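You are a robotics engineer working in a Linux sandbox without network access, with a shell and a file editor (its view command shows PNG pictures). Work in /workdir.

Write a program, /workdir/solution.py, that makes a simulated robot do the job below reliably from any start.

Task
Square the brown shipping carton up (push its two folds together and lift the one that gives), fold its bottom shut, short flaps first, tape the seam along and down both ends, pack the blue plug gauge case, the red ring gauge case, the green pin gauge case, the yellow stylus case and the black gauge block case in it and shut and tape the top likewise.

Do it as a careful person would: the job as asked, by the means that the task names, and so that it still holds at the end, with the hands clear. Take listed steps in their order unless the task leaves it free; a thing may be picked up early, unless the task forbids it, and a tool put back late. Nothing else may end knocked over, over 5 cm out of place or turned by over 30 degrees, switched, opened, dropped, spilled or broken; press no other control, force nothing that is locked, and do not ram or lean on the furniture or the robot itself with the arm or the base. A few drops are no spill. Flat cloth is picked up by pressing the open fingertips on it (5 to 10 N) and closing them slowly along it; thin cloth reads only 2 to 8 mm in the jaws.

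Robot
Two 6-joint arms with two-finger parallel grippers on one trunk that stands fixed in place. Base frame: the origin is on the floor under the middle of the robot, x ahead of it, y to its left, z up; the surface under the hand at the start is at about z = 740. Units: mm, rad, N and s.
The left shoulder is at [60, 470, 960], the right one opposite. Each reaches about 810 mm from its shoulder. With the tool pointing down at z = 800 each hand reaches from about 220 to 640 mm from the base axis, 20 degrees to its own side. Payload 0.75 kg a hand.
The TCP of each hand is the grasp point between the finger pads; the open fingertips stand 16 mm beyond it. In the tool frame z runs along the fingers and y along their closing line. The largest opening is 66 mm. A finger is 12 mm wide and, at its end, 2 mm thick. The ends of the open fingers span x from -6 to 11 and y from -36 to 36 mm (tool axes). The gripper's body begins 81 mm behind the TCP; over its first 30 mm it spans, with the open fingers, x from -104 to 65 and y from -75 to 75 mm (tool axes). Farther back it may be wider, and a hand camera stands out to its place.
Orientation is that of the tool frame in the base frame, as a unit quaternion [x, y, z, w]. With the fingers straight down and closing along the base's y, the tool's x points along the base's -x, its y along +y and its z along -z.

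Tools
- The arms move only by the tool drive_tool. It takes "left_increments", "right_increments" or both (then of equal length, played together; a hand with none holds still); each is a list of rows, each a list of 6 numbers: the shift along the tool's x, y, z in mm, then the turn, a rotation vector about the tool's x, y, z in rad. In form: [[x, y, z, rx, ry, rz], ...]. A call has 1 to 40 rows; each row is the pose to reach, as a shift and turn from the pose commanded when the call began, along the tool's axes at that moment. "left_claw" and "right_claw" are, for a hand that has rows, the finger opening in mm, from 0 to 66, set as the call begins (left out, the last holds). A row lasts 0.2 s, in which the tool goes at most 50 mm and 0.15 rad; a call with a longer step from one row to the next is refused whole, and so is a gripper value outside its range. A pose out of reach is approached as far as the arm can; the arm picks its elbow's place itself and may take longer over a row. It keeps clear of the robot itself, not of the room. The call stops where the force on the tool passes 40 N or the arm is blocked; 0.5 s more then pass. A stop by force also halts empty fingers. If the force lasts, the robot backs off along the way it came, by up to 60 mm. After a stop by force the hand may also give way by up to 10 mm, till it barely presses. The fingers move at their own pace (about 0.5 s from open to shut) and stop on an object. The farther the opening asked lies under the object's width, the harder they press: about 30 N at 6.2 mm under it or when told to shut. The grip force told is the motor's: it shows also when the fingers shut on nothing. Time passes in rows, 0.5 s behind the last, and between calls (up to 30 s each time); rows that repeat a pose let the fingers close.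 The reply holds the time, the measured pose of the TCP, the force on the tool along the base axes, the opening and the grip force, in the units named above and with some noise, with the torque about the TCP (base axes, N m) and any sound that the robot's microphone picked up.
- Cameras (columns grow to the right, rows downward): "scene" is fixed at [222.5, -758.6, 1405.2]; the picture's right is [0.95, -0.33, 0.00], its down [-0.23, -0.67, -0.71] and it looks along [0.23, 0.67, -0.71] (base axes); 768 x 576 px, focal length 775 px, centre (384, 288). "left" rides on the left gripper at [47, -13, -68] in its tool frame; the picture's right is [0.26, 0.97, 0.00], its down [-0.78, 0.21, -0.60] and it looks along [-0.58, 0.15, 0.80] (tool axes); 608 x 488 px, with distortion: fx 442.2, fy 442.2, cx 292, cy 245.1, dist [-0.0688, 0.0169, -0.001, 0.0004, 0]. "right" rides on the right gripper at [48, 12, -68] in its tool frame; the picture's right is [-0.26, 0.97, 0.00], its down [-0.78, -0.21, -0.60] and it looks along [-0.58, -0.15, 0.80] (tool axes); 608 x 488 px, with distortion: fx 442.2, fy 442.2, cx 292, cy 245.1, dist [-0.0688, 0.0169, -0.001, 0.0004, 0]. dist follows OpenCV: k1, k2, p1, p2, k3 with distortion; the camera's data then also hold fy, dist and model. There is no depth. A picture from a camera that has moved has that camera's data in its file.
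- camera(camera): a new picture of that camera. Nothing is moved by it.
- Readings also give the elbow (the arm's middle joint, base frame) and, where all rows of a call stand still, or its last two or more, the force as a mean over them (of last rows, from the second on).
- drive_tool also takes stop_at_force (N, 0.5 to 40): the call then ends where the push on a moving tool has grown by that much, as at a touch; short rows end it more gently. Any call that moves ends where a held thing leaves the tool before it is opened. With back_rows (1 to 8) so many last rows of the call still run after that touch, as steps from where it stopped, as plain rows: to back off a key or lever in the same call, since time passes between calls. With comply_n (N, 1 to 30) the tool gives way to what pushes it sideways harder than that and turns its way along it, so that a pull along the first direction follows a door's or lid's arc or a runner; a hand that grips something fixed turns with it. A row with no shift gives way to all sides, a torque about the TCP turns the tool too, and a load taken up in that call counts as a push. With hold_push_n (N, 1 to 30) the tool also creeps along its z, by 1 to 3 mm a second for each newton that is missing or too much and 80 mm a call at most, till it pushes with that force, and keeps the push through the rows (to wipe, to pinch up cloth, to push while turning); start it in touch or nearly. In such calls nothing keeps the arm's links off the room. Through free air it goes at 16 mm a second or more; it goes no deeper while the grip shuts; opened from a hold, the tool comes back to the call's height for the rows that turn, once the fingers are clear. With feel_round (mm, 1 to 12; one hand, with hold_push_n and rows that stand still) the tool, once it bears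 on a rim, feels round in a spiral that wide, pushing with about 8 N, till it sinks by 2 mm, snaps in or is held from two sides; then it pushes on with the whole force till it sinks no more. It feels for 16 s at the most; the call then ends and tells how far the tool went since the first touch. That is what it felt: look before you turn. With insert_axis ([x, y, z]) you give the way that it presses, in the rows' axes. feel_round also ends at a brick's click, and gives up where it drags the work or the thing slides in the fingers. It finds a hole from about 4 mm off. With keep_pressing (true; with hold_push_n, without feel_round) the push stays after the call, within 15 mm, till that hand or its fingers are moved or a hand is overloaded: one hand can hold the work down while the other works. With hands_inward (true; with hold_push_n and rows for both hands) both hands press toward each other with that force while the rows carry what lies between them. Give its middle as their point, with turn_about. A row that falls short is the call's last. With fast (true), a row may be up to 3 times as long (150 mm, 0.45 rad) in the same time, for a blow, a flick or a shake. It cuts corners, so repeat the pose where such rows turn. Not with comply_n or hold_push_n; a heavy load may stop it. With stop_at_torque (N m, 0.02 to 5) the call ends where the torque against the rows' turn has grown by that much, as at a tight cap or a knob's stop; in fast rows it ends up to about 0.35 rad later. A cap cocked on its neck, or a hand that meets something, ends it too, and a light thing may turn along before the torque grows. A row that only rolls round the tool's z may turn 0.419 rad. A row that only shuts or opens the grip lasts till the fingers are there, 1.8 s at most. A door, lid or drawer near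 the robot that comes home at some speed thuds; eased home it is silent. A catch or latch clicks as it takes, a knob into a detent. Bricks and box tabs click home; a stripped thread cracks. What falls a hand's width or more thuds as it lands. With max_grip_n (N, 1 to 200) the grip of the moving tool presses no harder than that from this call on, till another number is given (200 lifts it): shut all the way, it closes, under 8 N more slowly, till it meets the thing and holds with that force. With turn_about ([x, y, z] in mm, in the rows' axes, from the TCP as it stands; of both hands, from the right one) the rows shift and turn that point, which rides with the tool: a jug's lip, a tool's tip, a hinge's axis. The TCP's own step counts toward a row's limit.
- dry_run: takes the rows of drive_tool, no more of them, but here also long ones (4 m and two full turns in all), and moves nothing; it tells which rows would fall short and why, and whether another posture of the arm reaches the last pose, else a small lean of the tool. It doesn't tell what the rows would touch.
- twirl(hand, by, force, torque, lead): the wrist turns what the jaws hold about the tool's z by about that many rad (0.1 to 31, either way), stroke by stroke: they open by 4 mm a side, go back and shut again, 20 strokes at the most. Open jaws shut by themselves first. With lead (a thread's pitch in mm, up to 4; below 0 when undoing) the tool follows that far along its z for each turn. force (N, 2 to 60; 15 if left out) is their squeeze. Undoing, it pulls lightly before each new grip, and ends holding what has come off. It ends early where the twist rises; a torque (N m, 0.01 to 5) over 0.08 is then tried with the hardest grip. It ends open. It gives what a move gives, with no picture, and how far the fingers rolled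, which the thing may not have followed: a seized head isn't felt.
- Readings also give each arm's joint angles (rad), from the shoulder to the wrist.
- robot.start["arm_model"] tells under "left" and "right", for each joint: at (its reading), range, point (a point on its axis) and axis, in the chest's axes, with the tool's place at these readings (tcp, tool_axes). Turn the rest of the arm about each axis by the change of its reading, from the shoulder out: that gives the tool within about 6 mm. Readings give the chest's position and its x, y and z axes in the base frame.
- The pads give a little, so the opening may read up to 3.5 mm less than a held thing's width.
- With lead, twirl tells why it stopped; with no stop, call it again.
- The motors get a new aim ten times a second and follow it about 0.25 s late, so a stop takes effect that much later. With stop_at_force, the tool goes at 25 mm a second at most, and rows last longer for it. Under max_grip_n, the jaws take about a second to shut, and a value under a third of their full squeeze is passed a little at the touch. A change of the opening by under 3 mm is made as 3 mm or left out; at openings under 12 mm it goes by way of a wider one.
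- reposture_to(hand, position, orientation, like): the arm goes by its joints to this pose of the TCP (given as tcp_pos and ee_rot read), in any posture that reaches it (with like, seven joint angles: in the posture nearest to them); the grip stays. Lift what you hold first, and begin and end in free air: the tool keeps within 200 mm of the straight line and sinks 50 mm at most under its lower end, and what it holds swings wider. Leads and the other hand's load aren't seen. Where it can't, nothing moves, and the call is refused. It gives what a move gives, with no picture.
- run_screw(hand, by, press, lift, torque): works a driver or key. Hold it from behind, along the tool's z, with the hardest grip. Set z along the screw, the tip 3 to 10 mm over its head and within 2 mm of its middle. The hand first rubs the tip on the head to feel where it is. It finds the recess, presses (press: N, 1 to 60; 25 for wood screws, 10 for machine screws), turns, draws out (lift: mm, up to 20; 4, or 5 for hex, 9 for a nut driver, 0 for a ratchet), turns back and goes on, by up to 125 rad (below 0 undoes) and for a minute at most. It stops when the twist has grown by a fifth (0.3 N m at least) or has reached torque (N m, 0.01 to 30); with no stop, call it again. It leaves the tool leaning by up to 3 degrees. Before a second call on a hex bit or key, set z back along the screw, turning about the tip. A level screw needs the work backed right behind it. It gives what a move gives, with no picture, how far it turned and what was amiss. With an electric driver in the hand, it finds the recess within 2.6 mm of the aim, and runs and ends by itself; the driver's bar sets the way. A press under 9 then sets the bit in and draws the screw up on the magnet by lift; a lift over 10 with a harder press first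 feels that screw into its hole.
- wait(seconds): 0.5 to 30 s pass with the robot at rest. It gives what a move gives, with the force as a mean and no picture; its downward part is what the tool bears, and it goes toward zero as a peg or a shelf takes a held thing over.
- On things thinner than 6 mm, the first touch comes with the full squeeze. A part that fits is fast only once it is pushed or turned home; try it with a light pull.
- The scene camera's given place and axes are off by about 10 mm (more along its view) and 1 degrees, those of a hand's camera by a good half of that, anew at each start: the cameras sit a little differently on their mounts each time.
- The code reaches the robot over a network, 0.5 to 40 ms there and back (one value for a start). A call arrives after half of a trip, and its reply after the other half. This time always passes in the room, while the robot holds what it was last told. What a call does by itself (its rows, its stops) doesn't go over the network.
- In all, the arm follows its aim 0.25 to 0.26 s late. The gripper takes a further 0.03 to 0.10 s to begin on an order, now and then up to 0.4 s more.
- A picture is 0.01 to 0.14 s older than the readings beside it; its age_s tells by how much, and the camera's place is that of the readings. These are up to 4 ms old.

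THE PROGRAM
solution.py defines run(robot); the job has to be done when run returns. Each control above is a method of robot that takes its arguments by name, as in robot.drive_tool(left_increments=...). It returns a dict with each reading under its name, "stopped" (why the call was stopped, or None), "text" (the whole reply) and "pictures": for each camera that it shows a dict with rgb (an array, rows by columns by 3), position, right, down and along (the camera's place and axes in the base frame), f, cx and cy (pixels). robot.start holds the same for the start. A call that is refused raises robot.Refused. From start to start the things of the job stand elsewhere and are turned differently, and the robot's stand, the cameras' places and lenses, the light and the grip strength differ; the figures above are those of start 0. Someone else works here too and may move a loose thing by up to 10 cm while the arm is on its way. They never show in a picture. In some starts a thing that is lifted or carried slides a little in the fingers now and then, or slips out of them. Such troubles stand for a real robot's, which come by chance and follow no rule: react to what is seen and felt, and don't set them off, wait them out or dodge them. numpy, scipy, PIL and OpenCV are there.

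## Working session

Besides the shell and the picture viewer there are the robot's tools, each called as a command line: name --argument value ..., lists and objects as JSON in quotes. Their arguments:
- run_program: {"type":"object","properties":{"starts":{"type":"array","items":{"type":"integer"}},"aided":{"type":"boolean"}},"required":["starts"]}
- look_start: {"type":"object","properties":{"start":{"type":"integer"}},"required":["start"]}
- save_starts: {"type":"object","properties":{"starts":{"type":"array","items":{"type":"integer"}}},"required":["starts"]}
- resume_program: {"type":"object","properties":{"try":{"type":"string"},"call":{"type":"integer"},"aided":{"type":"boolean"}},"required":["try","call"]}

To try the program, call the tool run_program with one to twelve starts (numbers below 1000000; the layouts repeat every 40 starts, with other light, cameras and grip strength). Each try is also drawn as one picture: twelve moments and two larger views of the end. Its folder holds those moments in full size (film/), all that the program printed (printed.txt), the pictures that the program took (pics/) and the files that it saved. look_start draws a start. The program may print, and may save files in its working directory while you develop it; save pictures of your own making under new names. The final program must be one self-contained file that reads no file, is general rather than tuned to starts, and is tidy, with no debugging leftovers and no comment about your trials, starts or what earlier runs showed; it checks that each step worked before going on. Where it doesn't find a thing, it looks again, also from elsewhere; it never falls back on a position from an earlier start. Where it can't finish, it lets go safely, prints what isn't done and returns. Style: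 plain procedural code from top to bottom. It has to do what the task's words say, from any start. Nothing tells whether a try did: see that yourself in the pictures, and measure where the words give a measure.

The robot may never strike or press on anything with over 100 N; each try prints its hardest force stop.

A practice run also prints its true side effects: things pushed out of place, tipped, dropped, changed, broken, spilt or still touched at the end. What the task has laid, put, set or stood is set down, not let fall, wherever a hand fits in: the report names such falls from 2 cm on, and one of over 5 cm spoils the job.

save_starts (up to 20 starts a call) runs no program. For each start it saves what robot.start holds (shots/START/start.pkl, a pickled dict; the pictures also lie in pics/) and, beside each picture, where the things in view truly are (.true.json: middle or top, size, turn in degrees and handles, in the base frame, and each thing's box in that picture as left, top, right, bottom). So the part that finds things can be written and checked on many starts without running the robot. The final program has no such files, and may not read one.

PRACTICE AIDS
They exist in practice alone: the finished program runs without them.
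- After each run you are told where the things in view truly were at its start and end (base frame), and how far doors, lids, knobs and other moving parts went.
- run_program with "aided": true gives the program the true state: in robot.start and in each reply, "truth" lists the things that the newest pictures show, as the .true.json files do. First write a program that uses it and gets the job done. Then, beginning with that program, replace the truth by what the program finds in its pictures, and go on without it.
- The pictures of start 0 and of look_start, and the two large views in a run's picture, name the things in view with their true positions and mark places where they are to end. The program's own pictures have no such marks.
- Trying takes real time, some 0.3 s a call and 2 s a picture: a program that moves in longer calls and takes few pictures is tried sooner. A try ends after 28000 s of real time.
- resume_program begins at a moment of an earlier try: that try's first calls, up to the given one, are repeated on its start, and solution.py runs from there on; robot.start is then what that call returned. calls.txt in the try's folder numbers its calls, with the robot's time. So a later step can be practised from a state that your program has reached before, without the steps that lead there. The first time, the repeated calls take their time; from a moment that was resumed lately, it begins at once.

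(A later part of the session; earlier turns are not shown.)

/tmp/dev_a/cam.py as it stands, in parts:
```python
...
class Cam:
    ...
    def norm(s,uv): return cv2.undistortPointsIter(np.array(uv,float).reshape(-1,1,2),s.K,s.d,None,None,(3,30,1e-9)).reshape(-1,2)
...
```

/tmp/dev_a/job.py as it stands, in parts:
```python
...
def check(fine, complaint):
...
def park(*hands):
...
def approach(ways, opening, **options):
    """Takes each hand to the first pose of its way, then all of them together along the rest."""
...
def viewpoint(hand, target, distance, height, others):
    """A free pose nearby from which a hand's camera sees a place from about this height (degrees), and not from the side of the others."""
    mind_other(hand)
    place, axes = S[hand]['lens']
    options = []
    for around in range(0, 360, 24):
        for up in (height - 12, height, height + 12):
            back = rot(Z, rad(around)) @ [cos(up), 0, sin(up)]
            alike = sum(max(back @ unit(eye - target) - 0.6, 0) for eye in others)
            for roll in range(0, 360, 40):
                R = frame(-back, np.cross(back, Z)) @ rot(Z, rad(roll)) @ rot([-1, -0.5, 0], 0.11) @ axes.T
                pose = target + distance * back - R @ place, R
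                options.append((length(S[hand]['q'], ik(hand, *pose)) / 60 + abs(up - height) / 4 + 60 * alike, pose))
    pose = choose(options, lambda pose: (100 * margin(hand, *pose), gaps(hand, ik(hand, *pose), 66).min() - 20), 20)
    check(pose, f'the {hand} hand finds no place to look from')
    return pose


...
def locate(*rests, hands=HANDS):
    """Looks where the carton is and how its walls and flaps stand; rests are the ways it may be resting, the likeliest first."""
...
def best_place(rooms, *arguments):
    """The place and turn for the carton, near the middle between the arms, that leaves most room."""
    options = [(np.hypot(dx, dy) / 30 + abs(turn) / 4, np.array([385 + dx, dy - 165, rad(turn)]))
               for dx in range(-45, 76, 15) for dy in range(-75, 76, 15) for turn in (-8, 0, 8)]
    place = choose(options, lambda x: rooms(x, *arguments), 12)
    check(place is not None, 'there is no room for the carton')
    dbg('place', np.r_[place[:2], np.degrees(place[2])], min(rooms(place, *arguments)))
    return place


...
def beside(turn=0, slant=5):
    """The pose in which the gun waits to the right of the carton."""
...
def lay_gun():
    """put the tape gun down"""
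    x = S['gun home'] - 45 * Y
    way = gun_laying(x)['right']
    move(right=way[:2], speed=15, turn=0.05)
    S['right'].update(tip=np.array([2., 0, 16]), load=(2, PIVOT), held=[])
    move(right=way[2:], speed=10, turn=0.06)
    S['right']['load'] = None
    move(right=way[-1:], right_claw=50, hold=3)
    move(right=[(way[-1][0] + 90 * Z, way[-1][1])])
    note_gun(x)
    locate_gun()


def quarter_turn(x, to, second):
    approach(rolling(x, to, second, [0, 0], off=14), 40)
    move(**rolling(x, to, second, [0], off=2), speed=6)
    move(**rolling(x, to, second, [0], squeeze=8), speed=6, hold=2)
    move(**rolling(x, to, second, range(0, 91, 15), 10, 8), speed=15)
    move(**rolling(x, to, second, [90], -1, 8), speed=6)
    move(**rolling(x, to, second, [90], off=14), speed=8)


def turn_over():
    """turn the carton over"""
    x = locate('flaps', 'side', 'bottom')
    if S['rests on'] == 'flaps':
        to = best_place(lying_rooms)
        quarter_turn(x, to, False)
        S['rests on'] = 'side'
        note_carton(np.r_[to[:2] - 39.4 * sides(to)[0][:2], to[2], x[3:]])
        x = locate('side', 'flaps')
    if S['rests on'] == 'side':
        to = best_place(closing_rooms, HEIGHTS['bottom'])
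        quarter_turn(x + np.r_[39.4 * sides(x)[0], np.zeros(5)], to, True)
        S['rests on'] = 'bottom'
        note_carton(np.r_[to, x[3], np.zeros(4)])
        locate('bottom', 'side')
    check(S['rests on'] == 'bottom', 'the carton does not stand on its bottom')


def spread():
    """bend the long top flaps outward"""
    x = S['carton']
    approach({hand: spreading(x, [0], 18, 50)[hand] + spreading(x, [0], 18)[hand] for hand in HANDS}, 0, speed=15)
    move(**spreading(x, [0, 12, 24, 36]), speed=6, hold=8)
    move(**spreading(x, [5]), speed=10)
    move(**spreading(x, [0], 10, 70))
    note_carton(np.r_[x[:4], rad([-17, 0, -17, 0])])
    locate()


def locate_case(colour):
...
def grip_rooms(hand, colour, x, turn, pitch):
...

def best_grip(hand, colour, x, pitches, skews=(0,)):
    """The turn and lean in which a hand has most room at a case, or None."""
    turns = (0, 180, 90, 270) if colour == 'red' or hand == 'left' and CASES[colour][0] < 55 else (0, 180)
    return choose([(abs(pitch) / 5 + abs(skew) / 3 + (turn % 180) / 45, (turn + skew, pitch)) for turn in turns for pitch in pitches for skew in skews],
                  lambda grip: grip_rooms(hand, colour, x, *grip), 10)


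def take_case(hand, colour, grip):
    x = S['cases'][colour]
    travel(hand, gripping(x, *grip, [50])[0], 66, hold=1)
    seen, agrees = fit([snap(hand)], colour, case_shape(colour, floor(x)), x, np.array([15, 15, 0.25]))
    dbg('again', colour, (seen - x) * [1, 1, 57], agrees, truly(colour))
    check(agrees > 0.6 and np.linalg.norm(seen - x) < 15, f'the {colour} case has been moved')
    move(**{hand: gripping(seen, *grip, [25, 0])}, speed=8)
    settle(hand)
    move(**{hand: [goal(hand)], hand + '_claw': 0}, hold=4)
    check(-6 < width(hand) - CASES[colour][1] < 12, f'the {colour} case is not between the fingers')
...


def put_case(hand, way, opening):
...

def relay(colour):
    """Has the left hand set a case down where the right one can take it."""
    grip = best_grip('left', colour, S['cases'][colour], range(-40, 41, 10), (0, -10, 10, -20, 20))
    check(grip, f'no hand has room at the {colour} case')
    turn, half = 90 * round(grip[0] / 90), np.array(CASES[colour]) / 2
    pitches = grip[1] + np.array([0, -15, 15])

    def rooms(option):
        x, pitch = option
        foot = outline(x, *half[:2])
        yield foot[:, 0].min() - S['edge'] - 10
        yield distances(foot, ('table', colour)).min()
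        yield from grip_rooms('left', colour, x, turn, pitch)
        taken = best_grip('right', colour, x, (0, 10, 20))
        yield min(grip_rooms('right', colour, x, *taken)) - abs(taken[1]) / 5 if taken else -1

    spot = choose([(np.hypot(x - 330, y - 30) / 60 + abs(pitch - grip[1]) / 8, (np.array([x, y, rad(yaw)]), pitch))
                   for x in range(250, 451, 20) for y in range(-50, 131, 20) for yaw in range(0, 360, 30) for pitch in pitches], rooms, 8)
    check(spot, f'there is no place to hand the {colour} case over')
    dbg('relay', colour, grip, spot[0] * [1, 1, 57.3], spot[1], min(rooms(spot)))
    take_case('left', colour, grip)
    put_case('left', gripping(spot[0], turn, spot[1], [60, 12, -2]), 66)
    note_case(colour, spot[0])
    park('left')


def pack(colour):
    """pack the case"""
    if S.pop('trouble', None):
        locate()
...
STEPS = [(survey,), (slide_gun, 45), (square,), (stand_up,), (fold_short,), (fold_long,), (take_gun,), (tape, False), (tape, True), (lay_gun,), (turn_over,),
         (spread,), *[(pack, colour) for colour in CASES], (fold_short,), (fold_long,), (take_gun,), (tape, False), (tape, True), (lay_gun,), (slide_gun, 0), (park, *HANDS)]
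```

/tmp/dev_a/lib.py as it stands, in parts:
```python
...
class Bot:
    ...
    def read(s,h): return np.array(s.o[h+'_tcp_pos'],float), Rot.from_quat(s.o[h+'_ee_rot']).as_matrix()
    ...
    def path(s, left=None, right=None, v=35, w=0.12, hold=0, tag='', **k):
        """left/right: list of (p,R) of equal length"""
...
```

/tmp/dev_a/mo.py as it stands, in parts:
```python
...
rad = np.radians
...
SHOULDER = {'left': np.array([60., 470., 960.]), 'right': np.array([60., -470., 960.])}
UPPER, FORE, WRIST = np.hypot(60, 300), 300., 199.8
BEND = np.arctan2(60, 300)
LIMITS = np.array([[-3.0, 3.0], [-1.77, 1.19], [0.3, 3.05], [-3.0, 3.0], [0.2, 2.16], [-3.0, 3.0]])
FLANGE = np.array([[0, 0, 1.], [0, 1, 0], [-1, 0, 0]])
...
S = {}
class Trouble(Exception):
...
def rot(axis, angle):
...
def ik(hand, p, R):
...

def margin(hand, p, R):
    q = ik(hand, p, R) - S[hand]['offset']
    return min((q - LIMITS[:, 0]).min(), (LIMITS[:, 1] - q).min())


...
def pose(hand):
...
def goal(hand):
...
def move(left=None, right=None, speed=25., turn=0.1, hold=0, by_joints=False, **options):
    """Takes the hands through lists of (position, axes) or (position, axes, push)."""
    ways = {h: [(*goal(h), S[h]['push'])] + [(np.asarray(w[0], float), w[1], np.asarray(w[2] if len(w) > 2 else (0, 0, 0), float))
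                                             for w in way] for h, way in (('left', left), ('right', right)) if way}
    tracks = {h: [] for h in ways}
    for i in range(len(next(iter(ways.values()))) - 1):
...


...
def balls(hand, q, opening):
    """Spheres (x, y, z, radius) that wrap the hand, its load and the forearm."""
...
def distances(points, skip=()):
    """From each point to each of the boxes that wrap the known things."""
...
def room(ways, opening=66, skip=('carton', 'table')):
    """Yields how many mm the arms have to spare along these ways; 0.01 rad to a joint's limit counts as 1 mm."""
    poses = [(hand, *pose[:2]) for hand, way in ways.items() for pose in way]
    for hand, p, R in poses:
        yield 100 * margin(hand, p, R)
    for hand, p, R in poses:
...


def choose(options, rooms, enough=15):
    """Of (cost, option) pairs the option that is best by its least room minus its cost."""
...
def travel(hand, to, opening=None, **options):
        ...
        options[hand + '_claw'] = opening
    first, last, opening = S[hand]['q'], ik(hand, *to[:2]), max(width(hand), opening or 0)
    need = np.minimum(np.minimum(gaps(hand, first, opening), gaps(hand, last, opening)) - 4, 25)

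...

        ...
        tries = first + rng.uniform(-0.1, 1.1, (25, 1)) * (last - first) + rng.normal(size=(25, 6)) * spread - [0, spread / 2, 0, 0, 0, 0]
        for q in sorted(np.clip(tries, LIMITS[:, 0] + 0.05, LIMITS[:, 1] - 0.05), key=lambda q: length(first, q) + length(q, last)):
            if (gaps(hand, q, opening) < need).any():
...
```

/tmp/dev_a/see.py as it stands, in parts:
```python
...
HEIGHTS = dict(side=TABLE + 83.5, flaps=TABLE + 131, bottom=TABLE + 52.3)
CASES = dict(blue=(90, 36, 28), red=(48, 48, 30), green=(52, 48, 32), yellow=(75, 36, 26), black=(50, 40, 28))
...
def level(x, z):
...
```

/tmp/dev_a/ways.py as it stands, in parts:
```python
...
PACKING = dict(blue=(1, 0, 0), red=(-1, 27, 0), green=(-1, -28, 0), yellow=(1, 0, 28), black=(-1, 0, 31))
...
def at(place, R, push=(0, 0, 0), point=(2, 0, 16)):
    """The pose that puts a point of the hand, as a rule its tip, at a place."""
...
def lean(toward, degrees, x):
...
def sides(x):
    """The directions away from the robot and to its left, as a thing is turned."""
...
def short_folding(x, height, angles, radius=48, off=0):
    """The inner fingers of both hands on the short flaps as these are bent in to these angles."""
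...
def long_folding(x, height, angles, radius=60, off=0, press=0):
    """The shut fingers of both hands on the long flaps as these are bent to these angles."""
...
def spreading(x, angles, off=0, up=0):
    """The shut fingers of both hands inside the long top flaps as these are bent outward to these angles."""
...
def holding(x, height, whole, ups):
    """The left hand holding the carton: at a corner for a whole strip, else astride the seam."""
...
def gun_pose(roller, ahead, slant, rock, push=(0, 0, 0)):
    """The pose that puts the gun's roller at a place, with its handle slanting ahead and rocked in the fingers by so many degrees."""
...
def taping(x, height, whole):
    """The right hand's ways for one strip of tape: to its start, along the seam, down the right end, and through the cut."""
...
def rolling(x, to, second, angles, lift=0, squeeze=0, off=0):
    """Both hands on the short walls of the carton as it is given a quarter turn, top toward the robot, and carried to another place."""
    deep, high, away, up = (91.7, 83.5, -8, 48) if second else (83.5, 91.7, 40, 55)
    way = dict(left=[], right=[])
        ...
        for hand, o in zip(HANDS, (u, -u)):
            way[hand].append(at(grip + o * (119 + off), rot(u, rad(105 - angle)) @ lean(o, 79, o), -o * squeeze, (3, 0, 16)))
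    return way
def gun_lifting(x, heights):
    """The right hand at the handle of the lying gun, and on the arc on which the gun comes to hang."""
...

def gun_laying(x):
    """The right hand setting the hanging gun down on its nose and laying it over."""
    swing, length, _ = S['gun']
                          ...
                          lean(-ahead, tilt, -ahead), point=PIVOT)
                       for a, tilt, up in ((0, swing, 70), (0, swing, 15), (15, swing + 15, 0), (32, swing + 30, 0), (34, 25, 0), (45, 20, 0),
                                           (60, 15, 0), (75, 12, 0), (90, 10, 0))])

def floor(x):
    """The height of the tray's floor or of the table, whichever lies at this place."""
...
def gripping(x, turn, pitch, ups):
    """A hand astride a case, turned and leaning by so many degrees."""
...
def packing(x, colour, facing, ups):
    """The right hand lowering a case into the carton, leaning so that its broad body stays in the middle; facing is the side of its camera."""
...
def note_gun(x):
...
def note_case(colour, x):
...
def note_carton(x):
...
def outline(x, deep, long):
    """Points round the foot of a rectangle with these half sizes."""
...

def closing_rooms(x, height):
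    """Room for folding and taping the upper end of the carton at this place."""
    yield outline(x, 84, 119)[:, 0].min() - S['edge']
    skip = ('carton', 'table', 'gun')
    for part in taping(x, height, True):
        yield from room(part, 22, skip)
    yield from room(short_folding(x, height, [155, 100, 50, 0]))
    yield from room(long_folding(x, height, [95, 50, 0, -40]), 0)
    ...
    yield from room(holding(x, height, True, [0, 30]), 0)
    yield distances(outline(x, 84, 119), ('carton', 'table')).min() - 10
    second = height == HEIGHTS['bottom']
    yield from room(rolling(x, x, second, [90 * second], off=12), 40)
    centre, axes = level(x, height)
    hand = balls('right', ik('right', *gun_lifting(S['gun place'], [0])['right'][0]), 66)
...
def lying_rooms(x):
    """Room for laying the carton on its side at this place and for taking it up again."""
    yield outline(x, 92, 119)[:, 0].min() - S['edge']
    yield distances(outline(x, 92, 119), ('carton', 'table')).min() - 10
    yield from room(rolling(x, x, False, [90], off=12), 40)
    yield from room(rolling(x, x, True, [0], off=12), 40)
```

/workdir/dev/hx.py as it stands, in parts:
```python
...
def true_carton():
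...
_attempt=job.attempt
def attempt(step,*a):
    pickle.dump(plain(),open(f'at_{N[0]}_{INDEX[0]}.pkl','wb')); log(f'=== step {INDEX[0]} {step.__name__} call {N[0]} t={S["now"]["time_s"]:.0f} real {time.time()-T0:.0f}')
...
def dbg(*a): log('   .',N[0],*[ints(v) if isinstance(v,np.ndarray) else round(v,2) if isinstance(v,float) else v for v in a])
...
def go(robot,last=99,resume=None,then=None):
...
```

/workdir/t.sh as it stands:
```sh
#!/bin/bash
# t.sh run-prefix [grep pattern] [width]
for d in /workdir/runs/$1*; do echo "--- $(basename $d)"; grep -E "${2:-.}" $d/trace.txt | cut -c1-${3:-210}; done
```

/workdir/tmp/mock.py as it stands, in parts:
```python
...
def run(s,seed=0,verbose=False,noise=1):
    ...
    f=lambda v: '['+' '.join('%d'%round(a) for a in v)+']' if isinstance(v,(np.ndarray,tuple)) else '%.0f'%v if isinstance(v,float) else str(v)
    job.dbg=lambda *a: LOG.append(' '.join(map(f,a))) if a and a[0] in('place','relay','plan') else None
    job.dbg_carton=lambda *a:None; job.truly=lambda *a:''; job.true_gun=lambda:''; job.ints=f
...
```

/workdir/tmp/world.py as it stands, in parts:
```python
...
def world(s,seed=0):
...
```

View /workdir/tmp/a.png

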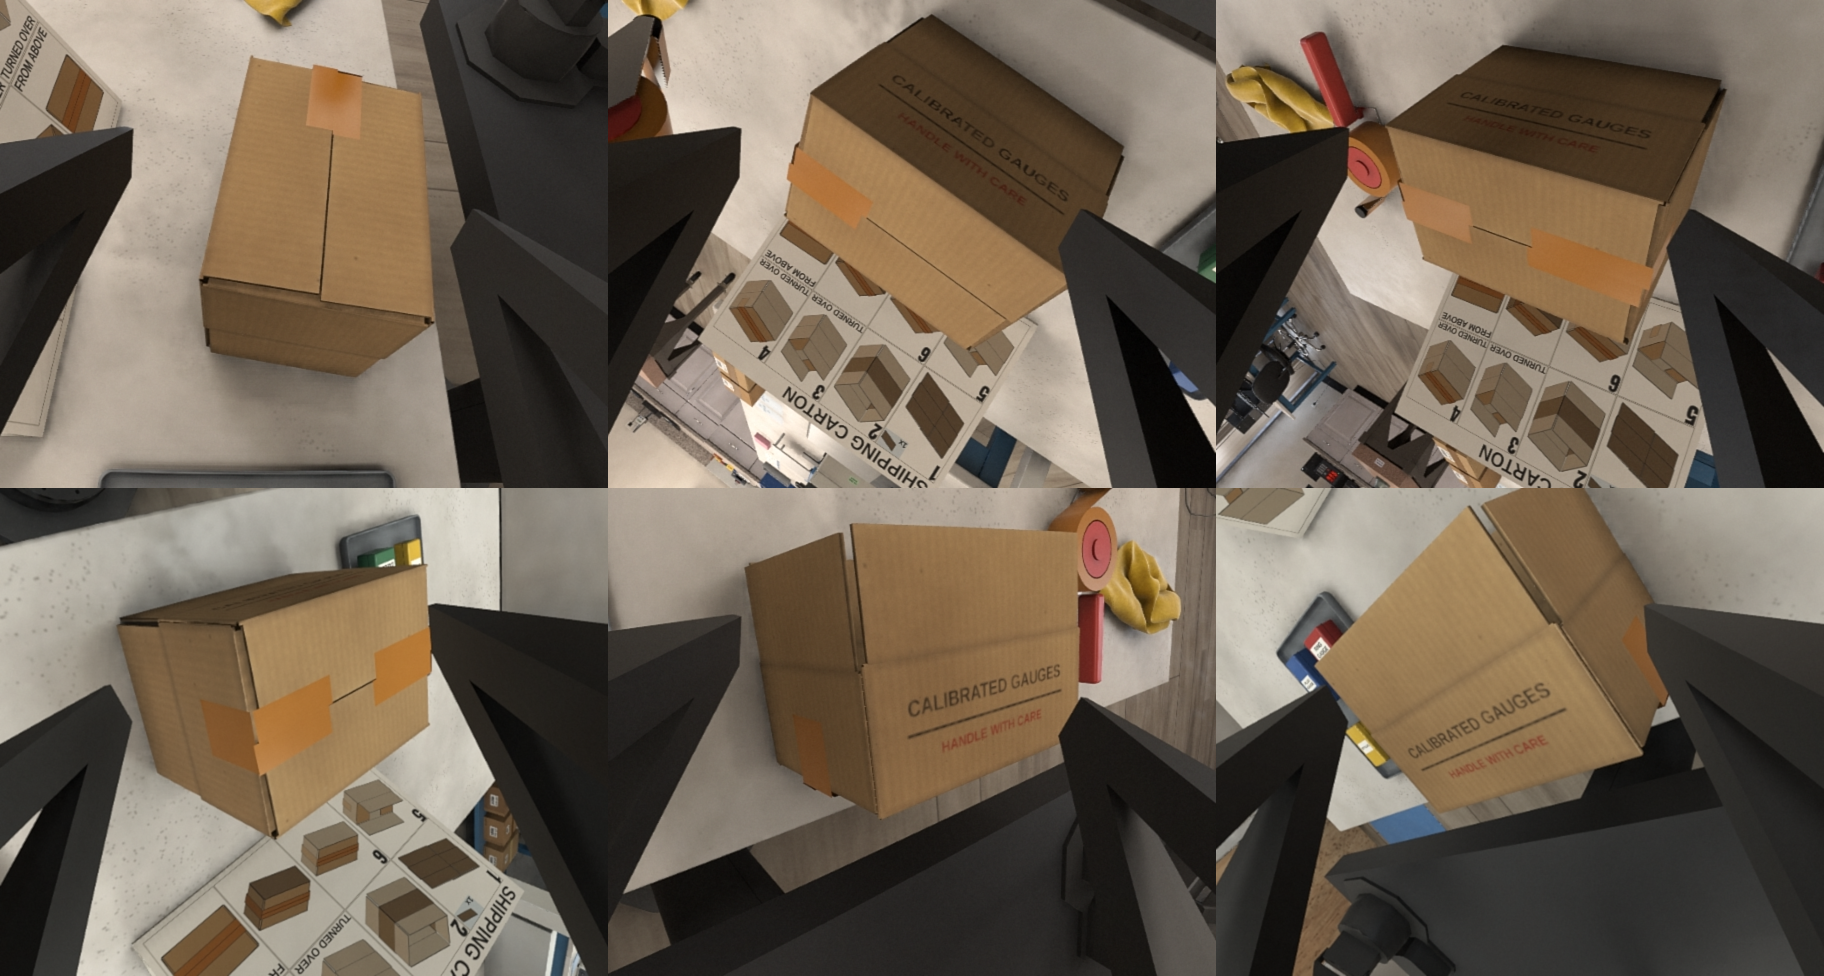

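```bash
cd /workdir
python3 - <<'E'
m=open('dev/mo.py').read()
m=m.replace('''def margin(hand, p, R):
    q = ik(hand, p, R) - S[hand]['offset']
    return min((q - LIMITS[:, 0]).min(), (LIMITS[:, 1] - q).min())
''','''def spare_reach(hand, p, R):
    return UPPER + FORE - 2 - np.linalg.norm(p - R[:, 2] * WRIST - S[hand]['foot'][0])


def margin(hand, p, R):
    """How many mm of reach an arm has to spare in a pose; 0.01 rad to a joint's limit counts as 1 mm."""
    q = ik(hand, p, R) - S[hand]['offset']
    return min(100 * (q - LIMITS[:, 0]).min(), 100 * (LIMITS[:, 1] - q).min(), spare_reach(hand, p, R))


def reachable(hand, p, R, push=(0, 0, 0)):
    """This pose, leaned a few degrees about the tip if the arm falls short of it."""
    tip = p + R @ S[hand]['tip']
    for _ in range(24):
        if spare_reach(hand, p, R) < 0:
            R = rot(np.cross(p - R[:, 2] * WRIST - tip, SHOULDER[hand] - tip), rad(0.5)) @ R
            p = tip - R @ S[hand]['tip']
    return p, R, np.asarray(push, float)
''')
m=m.replace("[0.3, 3.05], [-3.0","[0.1, 3.05], [-3.0")
m=m.replace('''    ways = {h: [(*goal(h), S[h]['push'])] + [(np.asarray(w[0], float), w[1], np.asarray(w[2] if len(w) > 2 else (0, 0, 0), float))
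                                             for w in way] for h, way in (('left', left), ('right', right)) if way}
''','''    ways = {h: [(*goal(h), S[h]['push'])] + [reachable(h, *pose) for pose in way] for h, way in (('left', left), ('right', right)) if way}
    if any(spare_reach(h, *pose[:2]) < -2 for h in ways for pose in ways[h]):
        raise Trouble('an arm does not reach that far')
''')
m=m.replace('''along these ways; 0.01 rad to a joint's limit counts as 1 mm."""''','''along these ways."""''')
m=m.replace("yield 100 * margin(hand, p, R)","yield margin(hand, p, R)")
m=m.replace("ik(hand, *to[:2]), max(width","ik(hand, *reachable(hand, *to)[:2]), max(width")
m=m.replace("np.clip(tries, LIMITS[:, 0] + 0.05, LIMITS[:, 1] - 0.05)","np.clip(tries, LIMITS[:, 0] + [0.1, 0.1, 0.4, 0.1, 0.1, 0.1], LIMITS[:, 1] - 0.1)")
open('dev/mo.py','w').write(m)
j=open('dev/job.py').read(); w=open('dev/ways.py').read()
j=j.replace("(100 * margin(hand, *pose), gaps","(margin(hand, *pose), gaps")
j=j.replace('''    x = S['gun home'] - 45 * Y
    way = gun_laying(x)['right']
''','''    places = [(back / 10 + (30 - follow) / 2, (S['gun home'] - 45 * Y - back * X, follow)) for back in range(0, 121, 15) for follow in (30, 24, 18, 12)]
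    x, follow = choose(places, lambda place: room(gun_laying(*place), 22), 10) or places[0][1]
    dbg('lay', x[:2] - S['gun home'][:2], follow, min(room(gun_laying(x, follow), 22)))
    way = gun_laying(x, follow)['right']
''')
w=w.replace('''def gun_laying(x):
    """The right hand setting the hanging gun down on its nose and laying it over."""''','''def gun_laying(x, follow):
    """The right hand setting the hanging gun down on its nose and laying it over; it leans along with the gun for so many degrees."""''')
w=w.replace("((0, swing, 70), (0, swing, 15), (15, swing + 15, 0), (32, swing + 30, 0), (34, 25, 0), (45, 20, 0),","((0, swing, 50), (0, swing, 15), (15, swing + min(follow, 15), 0), (32, swing + follow, 0), (34, 25, 0), (45, 20, 0),")
open('dev/job.py','w').write(j); open('dev/ways.py','w').write(w)
E
sed -i "s/in('place','relay','plan')/in('place','relay','plan','lay')/" tmp/mock.py
cat > tmp/p6.py <<'E'
from mock import *
from p2 import why
def why(ways,op=66,skip=('carton','table')):
    names=[n for n,b in S['things'].items() if n not in skip for _ in b]; best=(99,)
    for h,l in ways.items():
        for i,p in enumerate(l):
            q=ik(h,*p[:2]); M=np.r_[q-LIMITS[:,0],LIMITS[:,1]-q]; best=min(best,(round(100*M.min()),h[0],i,'-+'[M.argmin()//6]+str(M.argmin()%6+1)),(round(spare_reach(h,*p[:2])),h[0],i,'reach'))
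            B=balls(h,q,op); D=distances(B[:,:3],skip)-B[:,3:]; a,b=np.unravel_index(D.argmin(),D.shape); best=min(best,(round(D.min()),h[0],i,names[b]+str(a)))
    return best
def parts(x,height):
    second=height==HEIGHTS['bottom']; centre, axes = level(x, height)
    hand = balls('right', ik('right', *gun_lifting(S['gun place'], [0])['right'][0]), 66)
    o=dict(edge=(round(outline(x, 84, 119)[:, 0].min() - S['edge']),),tape=min(why(p,22,('carton','table','gun')) for p in taping(x,height,True)),short=why(short_folding(x, height, [155, 100, 50, 0])),
      long=why(long_folding(x, height, [95, 50, 0, -40]), 0),hold0=why(holding(x, height, False, [0, 60])),hold1=why(holding(x, height, True, [0, 30]), 0),
      foot=(round(distances(outline(x, 84, 119), ('carton', 'table')).min() - 10),),roll=why(rolling(x, x, second, [90 * second], off=12), 40),
      gun=(round((np.linalg.norm(np.maximum(np.abs((hand[:, :3] - centre) @ axes)[:, :2] - [84, 119], 0), axis=1) - hand[:, 3])[:-4].min()),))
    return {k:v for k,v in o.items() if v[0]<8}
if __name__=='__main__':
  for s in map(int,sys.argv[1:]):
    x=world(s); print(s,'flat',x[:2].round(),round(np.degrees(x[2])),'tray',S['tray'][:2].round(),round(np.degrees(S['tray'][2])),'gun',S['gun place'][:2].round(),round(np.degrees(S['gun place'][2])),'edge',round(S['edge']))
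    note_gun(S['gun place']-45*Y)
    opts=[np.array([385+dx,dy-165,rad(t)]) for dx in range(-60,76,15) for dy in range(-105,76,15) for t in (-16,-8,0,8,16)]
    def sc(x,floor=[-99]):
        m=99
        for r in closing_rooms(x,HEIGHTS['bottom']):
            m=min(m,r)
            if m<floor[0]: break
        floor[0]=max(floor[0],m); return m
    b=max(opts,key=sc); print('   ',b[:2],round(np.degrees(b[2])),parts(b,HEIGHTS['bottom']))
E
cd tmp; python3 p6.py 0 10 21 17 26 20 2 27
```

```text
0 flat [ 392. -232.] 2 tray [365.  80.] -1 gun [ 431. -518.] 4 edge 190
    [ 415. -165.] -8 {'hold1': (-1, 'l', 1, '-5'), 'roll': (-1, 'l', 0, 'blue11')}
10 flat [ 354. -302.] -4 tray [331.  49.] 9 gun [ 422. -593.] -11 edge 160
    [ 385. -195.] -8 {'hold1': (5, 'l', 1, '-5'), 'foot': (6,), 'roll': (0, 'l', 0, 'black11')}
21 flat [ 364. -290.] 8 tray [362.  73.] 13 gun [ 420. -541.] 8 edge 154
    [ 400. -165.] 8 {'roll': (-2, 'l', 0, 'green9')}
17 flat [ 388. -213.] 6 tray [377. 104.] 4 gun [ 411. -471.] 10 edge 180
    [ 340. -240.] 0 {'short': (4, 'l', 1, 'reach'), 'hold1': (2, 'l', 0, 'stand11'), 'roll': (3, 'l', 0, 'green11')}
26 flat [ 359. -243.] 14 tray [385. 119.] 6 gun [ 378. -533.] 0 edge 139
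    [ 370. -225.] 8 {'hold1': (7, 'l', 0, 'stand11'), 'roll': (5, 'l', 0, 'tray11')}
20 flat [ 444. -288.] -7 tray [419.  51.] 0 gun [ 511. -578.] -7 edge 253
    [ 385. -195.] 16 {'hold1': (4, 'l', 0, 'stand11'), 'foot': (3,)}
2 flat [488. -78.] -16 tray [412. 254.] 181 gun [ 535. -364.] -9 edge 309
    [ 415. -105.] 0 {}
27 flat [282. -82.] -23 tray [330. 260.] 0 gun [ 381. -329.] -9 edge 113
    [355. -90.] 0 {'roll': (6, 'l', 0, 'tray11')}
```

```bash
cd /workdir; python3 - <<'E'
j=open('dev/job.py').read(); w=open('dev/ways.py').read()
w=w.replace("(91.7, 83.5, -8, 48) if second","(91.7, 83.5, 2, 45) if second").replace("lean(o, 79, o)","lean(o, 77.5, o)")
w=w.replace('''    yield outline(x, 84, 119)[:, 0].min() - S['edge']
    skip = ('carton', 'table', 'gun')
''','''    yield from standing_rooms(x, 84)
    skip = ('carton', 'table', 'gun')
''')
w=w.replace('''    yield distances(outline(x, 84, 119), ('carton', 'table')).min() - 10
    second = height == HEIGHTS['bottom']
    yield from room(rolling(x, x, second, [90 * second], off=12), 40)
''','''    if height == HEIGHTS['flaps']:
        yield from room(rolling(x, x, False, [0], off=12), 40)
''')
w=w.replace("yield from room(short_folding(x, height, [155, 100, 50, 0]))","yield from room(short_folding(x, height, [153, 100, 50, 0]))")
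w=w.replace('''def closing_rooms(x, height):''','''def standing_rooms(x, deep):
    """Room for the carton itself at this place."""
    yield outline(x, deep, 119)[:, 0].min() - S['edge'] + 10
    yield distances(outline(x, deep, 119), ('carton', 'table')).min() - 5


def closing_rooms(x, height):''')
w=w.replace('''    yield outline(x, 92, 119)[:, 0].min() - S['edge']
    yield distances(outline(x, 92, 119), ('carton', 'table')).min() - 10
    yield from room(rolling(x, x, False, [90], off=12), 40)
    yield from room(rolling(x, x, True, [0], off=12), 40)''','''    yield from standing_rooms(x, 92)
    yield from room(rolling(x, x, False, [90], off=12), 40)
    yield from room(rolling(x, x, True, [0], off=12), 40)


def upright_rooms(x):
    """Room for setting the carton on its bottom at this place and for spreading its top flaps."""
    yield from standing_rooms(x, 84)
    yield from room(rolling(x, x, True, [90], off=12), 40)
    yield from room(spreading(x, [0, 36]), 0)''')
w=w.replace('''def floor(x):''','''def dragging(x, ups):
    """The right hand astride the right flap of the standing carton."""
    w, u = sides(x)
    return [at(np.r_[x[:2], HEIGHTS[S['rests on']] + 78 + up] - 116.7 * u, lean(-w, 0, -w)) for up in ups]


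def floor(x):''')
j=j.replace('''    options = [(np.hypot(dx, dy) / 30 + abs(turn) / 4, np.array([385 + dx, dy - 165, rad(turn)]))
               for dx in range(-45, 76, 15) for dy in range(-75, 76, 15) for turn in (-8, 0, 8)]
''','''    options = [(np.hypot(dx, dy) / 30 + abs(turn) / 4, np.array([385 + dx, dy - 165, rad(turn)]))
               for dx in range(-45, 76, 15) for dy in range(-90, 91, 15) for turn in (-8, 0, 8)]
''')
j=j.replace("to = best_place(closing_rooms, HEIGHTS['bottom'])\n        quarter","to = best_place(upright_rooms)\n        quarter")
j=j.replace('''    move(**rolling(x, to, second, [90], off=14), speed=8)
''','''    move(**rolling(x, to, second, [90], off=14), speed=8)
    move(**rolling(x, to, second, [90], 70, off=20))
''')
j=j.replace('''    note_carton(np.r_[x[:4], rad([-17, 0, -17, 0])])
    locate()
''','''    note_carton(np.r_[x[:4], rad([-14, 0, -14, 0])])
    locate()


def drag(to):
    """Draws the open carton to another place by its right flap."""
    x = S['carton']
    approach(dict(right=dragging(x, [80, 0])), 45, speed=15)
    move(right=[goal('right')], right_claw=0, hold=4)
    move(right=dragging(to, [0]), speed=8, turn=0.04, hold=1)
    move(right=[goal('right')], right_claw=30, hold=3)
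    move(right=dragging(to, [80]))
    note_carton(np.r_[to[:3], x[3:]])
    locate()


def make_room():
    """draw the carton aside"""
    x = S['carton']

    def rooms(to):
        yield from standing_rooms(to, 84)
        for colour in CASES:
            yield from room(packing(to, colour, 1 - 2 * (colour == 'green'), [0, 200]), 40)
        note_carton(to)
        yield 20 if best_grip('right', 'blue', S['cases']['blue']) else min(handover_rooms('blue', handover('blue')))

    to = choose([(2 * bool(dx or dy) + np.hypot(dx, dy) / 50, x + np.r_[dx, dy, np.zeros(6)]) for dx in (0, 30) for dy in range(0, -181, -30)], rooms, 8)
    note_carton(x)
    check(to is not None, 'there is no room for packing')
    dbg('aside', (to - x)[:2])
    if np.any(to != x):
        drag(to)


def bring_back():
    """draw the carton between the hands"""
    for _ in range(3):
        if min(closing_rooms(S['carton'], HEIGHTS[S['rests on']])) > 3:
            return
        drag(best_place(closing_rooms, HEIGHTS[S['rests on']]))
''')
a=j.index("def best_grip("); b=j.index("def take_case(")
j=j[:a]+'''def best_grip(hand, colour, x):
    """The turn and lean in which a hand has most room at a case, or None."""
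    length = CASES[colour][0]
    turns = (0, 180, 90, 270) if colour == 'red' or hand == 'left' and length < 55 else (0, 180)
    pitches = range(-40, 41, 10) if hand == 'left' else range(-20, 21, 10)
    return choose([(abs(pitch) / 5 + abs(skew) / 3 + turn % 180 / 45, (turn + skew, pitch)) for turn in turns for pitch in pitches
                   for skew in (0, -10, 10, -20, 20)], lambda grip: grip_rooms(hand, colour, x, *grip), 10)


def handover_rooms(colour, plan):
    if not plan:
        yield -1
        return
    grip, x, pitch = plan
    foot = outline(x, *np.array(CASES[colour][:2]) / 2)
    yield foot[:, 0].min() - S['edge'] - 5
    yield distances(foot, ('table', colour)).min()
    yield from grip_rooms('left', colour, x, 90 * round(grip[0] / 90), pitch)
    yield max(min(10, *grip_rooms('right', colour, x, turn, pitch)) - pitch / 8 for turn in (0, 180) for pitch in (0, 20))


def handover(colour):
    """How the left hand takes a case, and where and in which lean it sets it down for the right one; or None."""
    grip, wall = best_grip('left', colour, S['cases'][colour]), S['carton'][1] + 119
    return grip and choose([(np.hypot(x - 330, y - 100) / 60 + abs(more) / 8, (grip, np.array([x, wall + y, rad(yaw)]), grip[1] + more))
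                            for x in range(260, 441, 20) for y in range(70, 171, 20) for yaw in range(0, 360, 30) for more in (0, -15, 15)],
                           lambda plan: handover_rooms(colour, plan), 8)


'''+j[b:]
a=j.index("def relay("); b=j.index("def attempt(")
j=j[:a]+'''def relay(colour):
    """Has the left hand set a case down where the right one can take it."""
    plan = handover(colour)
    check(plan, f'there is no place to hand the {colour} case over')
    grip, x, pitch = plan
    dbg('relay', colour, grip, x * [1, 1, 57.3], pitch, min(handover_rooms(colour, plan)))
    take_case('left', colour, grip)
    put_case('left', gripping(x, 90 * round(grip[0] / 90), pitch, [60, 12, -2]), 66)
    note_case(colour, x)
    park('left')


def pack(colour):
    """pack the case"""
    if S.pop('trouble', None):
        locate()
        locate_case(colour)
    if not best_grip('right', colour, S['cases'][colour]):
        relay(colour)
    grip = best_grip('right', colour, S['cases'][colour])
    check(grip, f'the right hand has no room at the {colour} case')
    way = choose([(-facing * PACKING[colour][1], packing(S['carton'], colour, facing, [200, 100, 20, 0])) for facing in (1, -1)],
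                 lambda way: room(way, 40, ('carton', 'table')), 20)
    check(way, 'the right hand has no room over the carton')
    take_case('right', colour, grip)
    put_case('right', way['right'], CASES[colour][1] + 18)


'''+j[b:]
j=j.replace("(spread,), *[(pack, colour) for colour in CASES], (fold_short,)","(spread,), (make_room,), *[(pack, colour) for colour in CASES], (bring_back,), (fold_short,)")
j=j.replace("check(agrees > 0.6 and np.linalg.norm(seen - x) < 15","check(agrees > 0.45 and np.linalg.norm(seen - x) < 15")
open('dev/job.py','w').write(j); open('dev/ways.py','w').write(w)
E
sed -i "s/in('place','relay','plan','lay')/in('place','relay','plan','lay','aside')/" tmp/mock.py
cd tmp; timeout 300 python3 mock.py 2 20 | cut -c1-600;  (nohup python3 mock.py $(seq 0 39) > mock.log 2>&1 &)
cd ..; cat > solution.py <<'E'
import sys; sys.path.insert(0,'/workdir/dev')
from hx import *
def exp():
    x=locate(hands=['left']); M,C,_=true_carton(); u=-C[:,0]
    x=np.r_[M[:2],np.arctan2(-u[0],u[1]),x[3:]]; note_carton(x); height=HEIGHTS['flaps']; whole=True
    approach(holding(x, height, whole, [30, 12, 0]), 0, speed=8, hold=2)
    start, seam, end, cut, away = taping(x, height, whole)
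    move(right=away['right'][-1:] + start['right'], speed=15, turn=0.05)
    move(right=seam['right'][:8], speed=6, turn=0.05)
    s=-sides(x)[1]; top=np.r_[x[:2],height+52.3]
    for a in range(-70,119,20):
        move(right=[gun_pose(top+a*s+12*Z,s,np.interp(a,[-93,0,103],[30,40,58]),-6.5,2*s-6*Z)],speed=6,turn=.05)
    move(right=seam['right'][-1:], speed=6, turn=0.05)
    move(**end, speed=5, turn=0.05)
    move(**cut, speed=15, turn=0.05)
    move(right=away['right'] + [beside()], speed=15, turn=0.05)
    move(**holding(x, height, whole, [50]), speed=10)
    locate(hands=['left'])
def run(robot): go(robot,0,('064_start38',141),exp)
E
```

```text
2 ok T1052 cpu18 | plan [-105 -60] 24 0 12; plan [0 0] 0 0 12; place [400 -165 0] 13; lay [0 -45] 30 -20; place [415 -90 0] 12; place [400 -105 0] 15; aside [0 -60]; relay blue [180 0] [380 61 30] 0 8; relay red [0 0] [360 61 30] 0 8; relay green [0 0] [360 61 30] 0 8; relay yellow [0 0] [380 61 30] 0 8; relay black [0 0] [360 61 30] 0 8; lay [0 -45] 30 -20
20 ok T928 cpu18 | plan [-75 -10] 0 0 7; plan [0 0] 0 0 7; place [385 -180 0] 12; lay [0 -45] 30 -35; place [385 -180 0] 12; place [355 -195 8] 12; aside [0 -120]; relay blue [0 0] [320 -94 150] -15 9; place [385 -180 0] 12; lay [0 -45] 30 -35
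```

resume_program --try "064_start38" --call 141 --aided true

```text
start 38: the program ran to its end; ended at 458 s after 28 calls; force stops 0; side effects: rp gun is still touched; picture: runs/065_start38/film.png
truly, at the start (base frame, mm): brown shipping carton middle [410.0, -100.0, 742.0], turned -90.0 degrees; blue plug gauge case middle [492.0, 206.0, 758.0], turned -90.0 degrees; brown shipping carton inside top [365.0, -100.0, 823.0], turned -90.0 degrees; red ring gauge case middle [512.0, 120.0, 759.0], turned -90.0 degrees; green pin gauge case middle [350.0, 120.0, 760.0], turned -90.0 degrees; yellow stylus case middle [365.0, 206.0, 757.0], turned -90.0 degrees; black gauge block case middle [430.0, 120.0, 758.0], turned -90.0 degrees; grey outgoing tray middle [430.0, 160.0, 748.0], turned -90.0 degrees; brown shipping carton left bottom flap middle [323.0, -65.0, 748.0], turned to 0.0 degrees (shut 90.0, open 0.0); brown shipping carton front bottom flap middle [319.0, -100.0, 742.0], turned to 0.0 degrees (shut 90.0, open 0.0); brown shipping carton left wall middle [410.0, -65.0, 748.0], turned to 2.0 degrees (shut 90.0, open 0.0); brown shipping carton back bottom flap middle [319.0, -260.0, 751.0], turned to 0.0 degrees (shut 90.0, open 0.0); brown shipping carton back wall middle [410.0, -260.0, 751.0], turned to 178.0 degrees (shut 90.0, open 0.0); brown shipping carton right bottom flap middle [323.0, -295.0, 745.0], turned to -0.0 degrees (shut 90.0, open 0.0); brown shipping carton left top flap middle [497.0, -65.0, 748.0], turned to 0.0 degrees (shut 90.0, open 0.0); brown shipping carton front top flap middle [501.0, -100.0, 742.0], turned to 0.0 degrees (shut 90.0, open 0.0)
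truly, at the end (base frame, mm): brown shipping carton middle [308.0, -142.0, 871.0], turned -95.0 degrees; blue plug gauge case middle [492.0, 206.0, 758.0], turned -90.0 degrees; brown shipping carton inside top [390.0, -149.0, 916.0], turned -95.0 degrees; red ring gauge case middle [512.0, 120.0, 759.0], turned -90.0 degrees; green pin gauge case middle [350.0, 120.0, 760.0], turned -90.0 degrees; yellow stylus case middle [365.0, 206.0, 757.0], turned -90.0 degrees; black gauge block case middle [430.0, 120.0, 758.0], turned -90.0 degrees; red tape gun middle [359.0, -391.0, 1045.0], turned 3.0 degrees; brown shipping carton left bottom flap middle [395.0, -75.0, 918.0], turned to 90.7 degrees (shut 90.0, open 0.0); brown shipping carton left wall middle [400.0, -35.0, 871.0], turned to 88.2 degrees (shut 90.0, open 0.0); brown shipping carton back bottom flap middle [430.0, -157.0, 922.0], turned to 90.0 degrees (shut 90.0, open 0.0); brown shipping carton front bottom flap middle [349.0, -145.0, 922.0], turned to 90.3 degrees (shut 90.0, open 0.0); brown shipping carton right bottom flap middle [384.0, -227.0, 916.0], turned to 93.6 degrees (shut 90.0, open 0.0); brown shipping carton right wall middle [379.0, -267.0, 871.0], turned to 88.2 degrees (shut 90.0, open 0.0); brown shipping carton back wall middle [471.0, -161.0, 871.0], turned to 91.8 degrees (shut 90.0, open 0.0); brown shipping carton left top flap middle [400.0, -35.0, 784.0], turned to -0.0 degrees (shut 90.0, open 0.0)
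truly, parts that move: brown shipping carton left bottom flap turns from 90 (shut) to 0 (open) degrees: 0 at the start, 0 to 143.3 on the way, 90.7 at the end; brown shipping carton front bottom flap turns from 90 (shut) to 0 (open) degrees: 0 at the start, 0 to 90.4 on the way, 90.3 at the end; brown shipping carton left wall turns from 90 (shut) to 0 (open) degrees: 2 at the start, 2 to 93 on the way, 88.2 at the end; brown shipping carton back bottom flap turns from 90 (shut) to 0 (open) degrees: 0 at the start, -12.3 to 90.4 on the way, 90 at the end; brown shipping carton back wall turns from 90 (shut) to 0 (open) degrees: 178 at the start, 87 to 178 on the way, 91.8 at the end; brown shipping carton right bottom flap turns from 90 (shut) to 0 (open) degrees: -0 at the start, -0 to 154 on the way, 93.6 at the end; brown shipping carton left top flap turns from 90 (shut) to 0 (open) degrees: 0 at the start, 0 to 0 on the way, -0 at the end; brown shipping carton front top flap turns from 90 (shut) to 0 (open) degrees: 0 at the start, -0.2 to 2.8 on the way, 0.8 at the end
```

```bash
cd /workdir; ./t.sh 065 . 260| sed 's/|.*roller/| /'; grep -c " ok" tmp/mock.log; grep FAIL tmp/mock.log | cut -c1-330
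```

```text
--- 065_start38
=== end call 141 t=390 real 378
   . 145 locate flaps [387 -153] [-6 89 87 77 87 79] q0.75 | BBF=90 FBF=90 LBF=91 LW=88 RBF=94 M[387 -153 871] y-6 t-0,90
#147 approach l[336 -77 929] e[1 0 6] F[0 0 23] w0   | [354 -451 910] sw24 rock5 rel[300 -1 -13]
#148  r[402 26 901] e[0 -1 12] F[-6 -9 -10] w22   | [405 4 895] sw24 rock5 rel[-158 0 -29]
#149  r[400 26 886] e[-1 0 -2] F[-4 -9 -11] w22   | [401 3 881] sw25 rock5 rel[-156 -4 -42]
#150  r[392 -87 929] e[3 0 3] F[4 6 9] w23  rip, rip, rip, rip | [404 -63 935] sw23 rock-6 rel[-91 7 11]
#151  r[389 -108 928] e[1 1 3] F[4 5 8] w23  rip | [402 -84 935] sw23 rock-6 rel[-70 7 12]
#152  r[387 -128 927] e[1 1 3] F[4 4 8] w23  rip | [399 -104 934] sw23 rock-6 rel[-50 6 11]
#153  r[385 -146 926] e[2 2 3] F[4 4 8] w23  rip | [396 -121 935] sw23 rock-6 rel[-32 5 12]
#154  r[383 -164 925] e[2 4 3] F[4 3 8] w23  rip | [395 -140 935] sw23 rock-6 rel[-14 7 11]
#155  r[380 -184 923] e[1 2 3] F[3 2 8] w23  rip | [393 -162 934] sw23 rock-6 rel[8 6 11]
#156  r[378 -204 921] e[1 2 2] F[4 3 6] w23  rip | [390 -181 934] sw23 rock-6 rel[28 6 10]
#157  r[376 -222 920] e[1 3 2] F[5 3 7] w23  rip | [389 -199 934] sw23 rock-7 rel[45 6 11]
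#158  r[374 -242 919] e[1 1 2] F[1 0 6] w23  rip | [386 -221 935] sw23 rock-6 rel[68 6 11]
#159  r[372 -260 917] e[1 2 2] F[0 2 6] w23  rip | [384 -241 933] sw23 rock-6 rel[88 6 10]
#160  r[370 -279 916] e[2 2 2] F[0 2 5] w23  rip | [381 -260 935] sw23 rock-6 rel[107 5 11]
#161  r[370 -288 916] e[2 1 1] F[-3 4 -1] w23   | [382 -268 935] sw23 rock-7 rel[115 7 11]
#162  r[373 -266 902] e[2 -2 0] F[-2 -12 3] w24  rip, rip | [382 -286 869] sw23 rock8 rel[134 3 -55]
#163  r[374 -256 889] e[2 -3 -1] F[-1 -7 -6] w24  snap | [380 -289 867] sw23 rock9 rel[138 2 -57]
#164  r[354 -420 911] e[0 1 1] F[0 -1 0] w23   | [365 -445 909] sw23 rock6 rel[295 0 -15]
#165  l[337 -77 972] e[2 0 -1] F[1 0 -2] w0   | [366 -445 907] sw23 rock5 rel[295 2 -17]
   . 169 locate flaps [392 -153] [-3 88 86 66 91 70] q0.77 | BBF=90 FBF=90 LBF=91 LW=88 RBF=94 M[390 -151 871] y-5 t0,90
28
1 FAIL 9 lay_gun[] the right arm cannot go there [-0.04  0.17  0.39  0.01  0.07 -0.67] [-0.02  0.85  2.05  0.64  1.38 -0.04] ['lay_gun:330'] T335 cpu3 | plan [-75 -60] 0 0 11; plan [0 0] 0 0 11; place [400 -165 0] 15; lay [0 -45] 30 -45
4 FAIL 9 lay_gun[] the right arm cannot go there [-0.27  0.1   0.58  0.01  0.06 -0.97] [-0.25  0.76  2.18  0.92  1.35 -0.05] ['lay_gun:330'] T325 cpu2 | plan [0 0] 0 0 4; place [385 -165 0] 12; lay [0 -45] 30 -39
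5 FAIL 9 lay_gun[] the right arm cannot go there [-0.17 -0.19  1.41  0.    0.05 -2.66] [-0.14  0.27  2.53  2.62  0.95 -0.03] ['lay_gun:330'] T336 cpu3 | plan [-60 -40] 0 0 12; plan [0 0] 0 0 12; place [385 -165 0] 18; lay [0 -45] 30 -9
8 FAIL 24 lay_gun[] the right arm cannot go there [ 0.03 -0.35  1.56 -1.6   0.17  0.14] [ 0.15  0.13  2.66 -0.08  0.96  1.7 ] ['lay_gun:330'] T986 cpu8 | plan [-15 -10] 0 0 12; plan [0 0] 0 0 12; place [340 -135 0] 16; lay [0 -45] 30 -48; place [355 -135 0] 12; place [385 -150 0] 15; aside [0 0]; relay blue [0 0] [300 59 30] 0 1
11 FAIL 9 lay_gun[] the right arm cannot go there [-0.3  -0.37  1.61  0.04  0.02 -2.46] [-0.28  0.11  2.7   2.46  0.9  -0.03] ['lay_gun:330'] T323 cpu2 | plan [0 0] 0 0 7; place [385 -165 0] 21; lay [0 -45] 30 -15
12 FAIL 24 lay_gun[] the right arm cannot go there [-0.29  0.07  0.68  0.03  0.16 -1.05] [-0.22  0.71  2.22  0.95  1.35 -0.11] ['lay_gun:330'] T949 cpu14 | plan [-75 -40] 0 0 13; plan [0 0] 0 0 13; place [385 -165 0] 19; lay [0 -45] 30 -48; place [430 -180 0] 12; place [370 -165 0] 21; aside [0 -90]; relay blue [180 0] [300 -29 
13 FAIL 2 square[] the left hand has no room to slide the carton ['square:174', 'lay_out:167', 'slide:136'] T22 cpu1 | plan [-90 -50] 24 16 8
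18 FAIL 2 square[] the left hand has no room to slide the carton ['square:174', 'lay_out:167', 'slide:136'] T22 cpu1 | plan [-105 -30] 12 8 10
24 FAIL 9 lay_gun[] the right arm cannot go there [-0.07 -0.27  1.53 -2.8   0.04  0.02] [-0.05  0.19  2.61 -0.    0.92  2.82] ['lay_gun:330'] T332 cpu2 | plan [-30 -40] 0 0 10; plan [0 0] 0 0 10; place [385 -165 0] 13; lay [0 -45] 30 -33
28 FAIL 9 lay_gun[] the right arm cannot go there [-0.15 -0.17  1.42 -2.31  0.12  0.12] [-0.08  0.27  2.51 -0.05  0.92  2.41] ['lay_gun:330'] T332 cpu2 | plan [-15 -20] 0 0 10; plan [0 0] 0 0 10; place [385 -165 0] 20; lay [0 -45] 30 -30
30 FAIL 9 lay_gun[] the right arm cannot go there [-0.06 -0.46  1.61 -0.77  0.17  0.07] [ 0.03  0.08  2.77 -0.04  1.04  0.84] ['lay_gun:330'] T320 cpu2 | plan [0 0] 0 0 5; place [400 -165 0] 14; lay [0 -45] 30 -32
31 FAIL 9 lay_gun[] the right arm cannot go there [-0.24 -0.13  1.28  0.08  0.15 -2.08] [-0.15  0.34  2.43  1.96  0.99 -0.16] ['lay_gun:330'] T332 cpu3 | plan [-60 -30] 0 0 11; plan [0 0] 0 0 11; place [385 -165 0] 20; lay [0 -45] 30 -45
```

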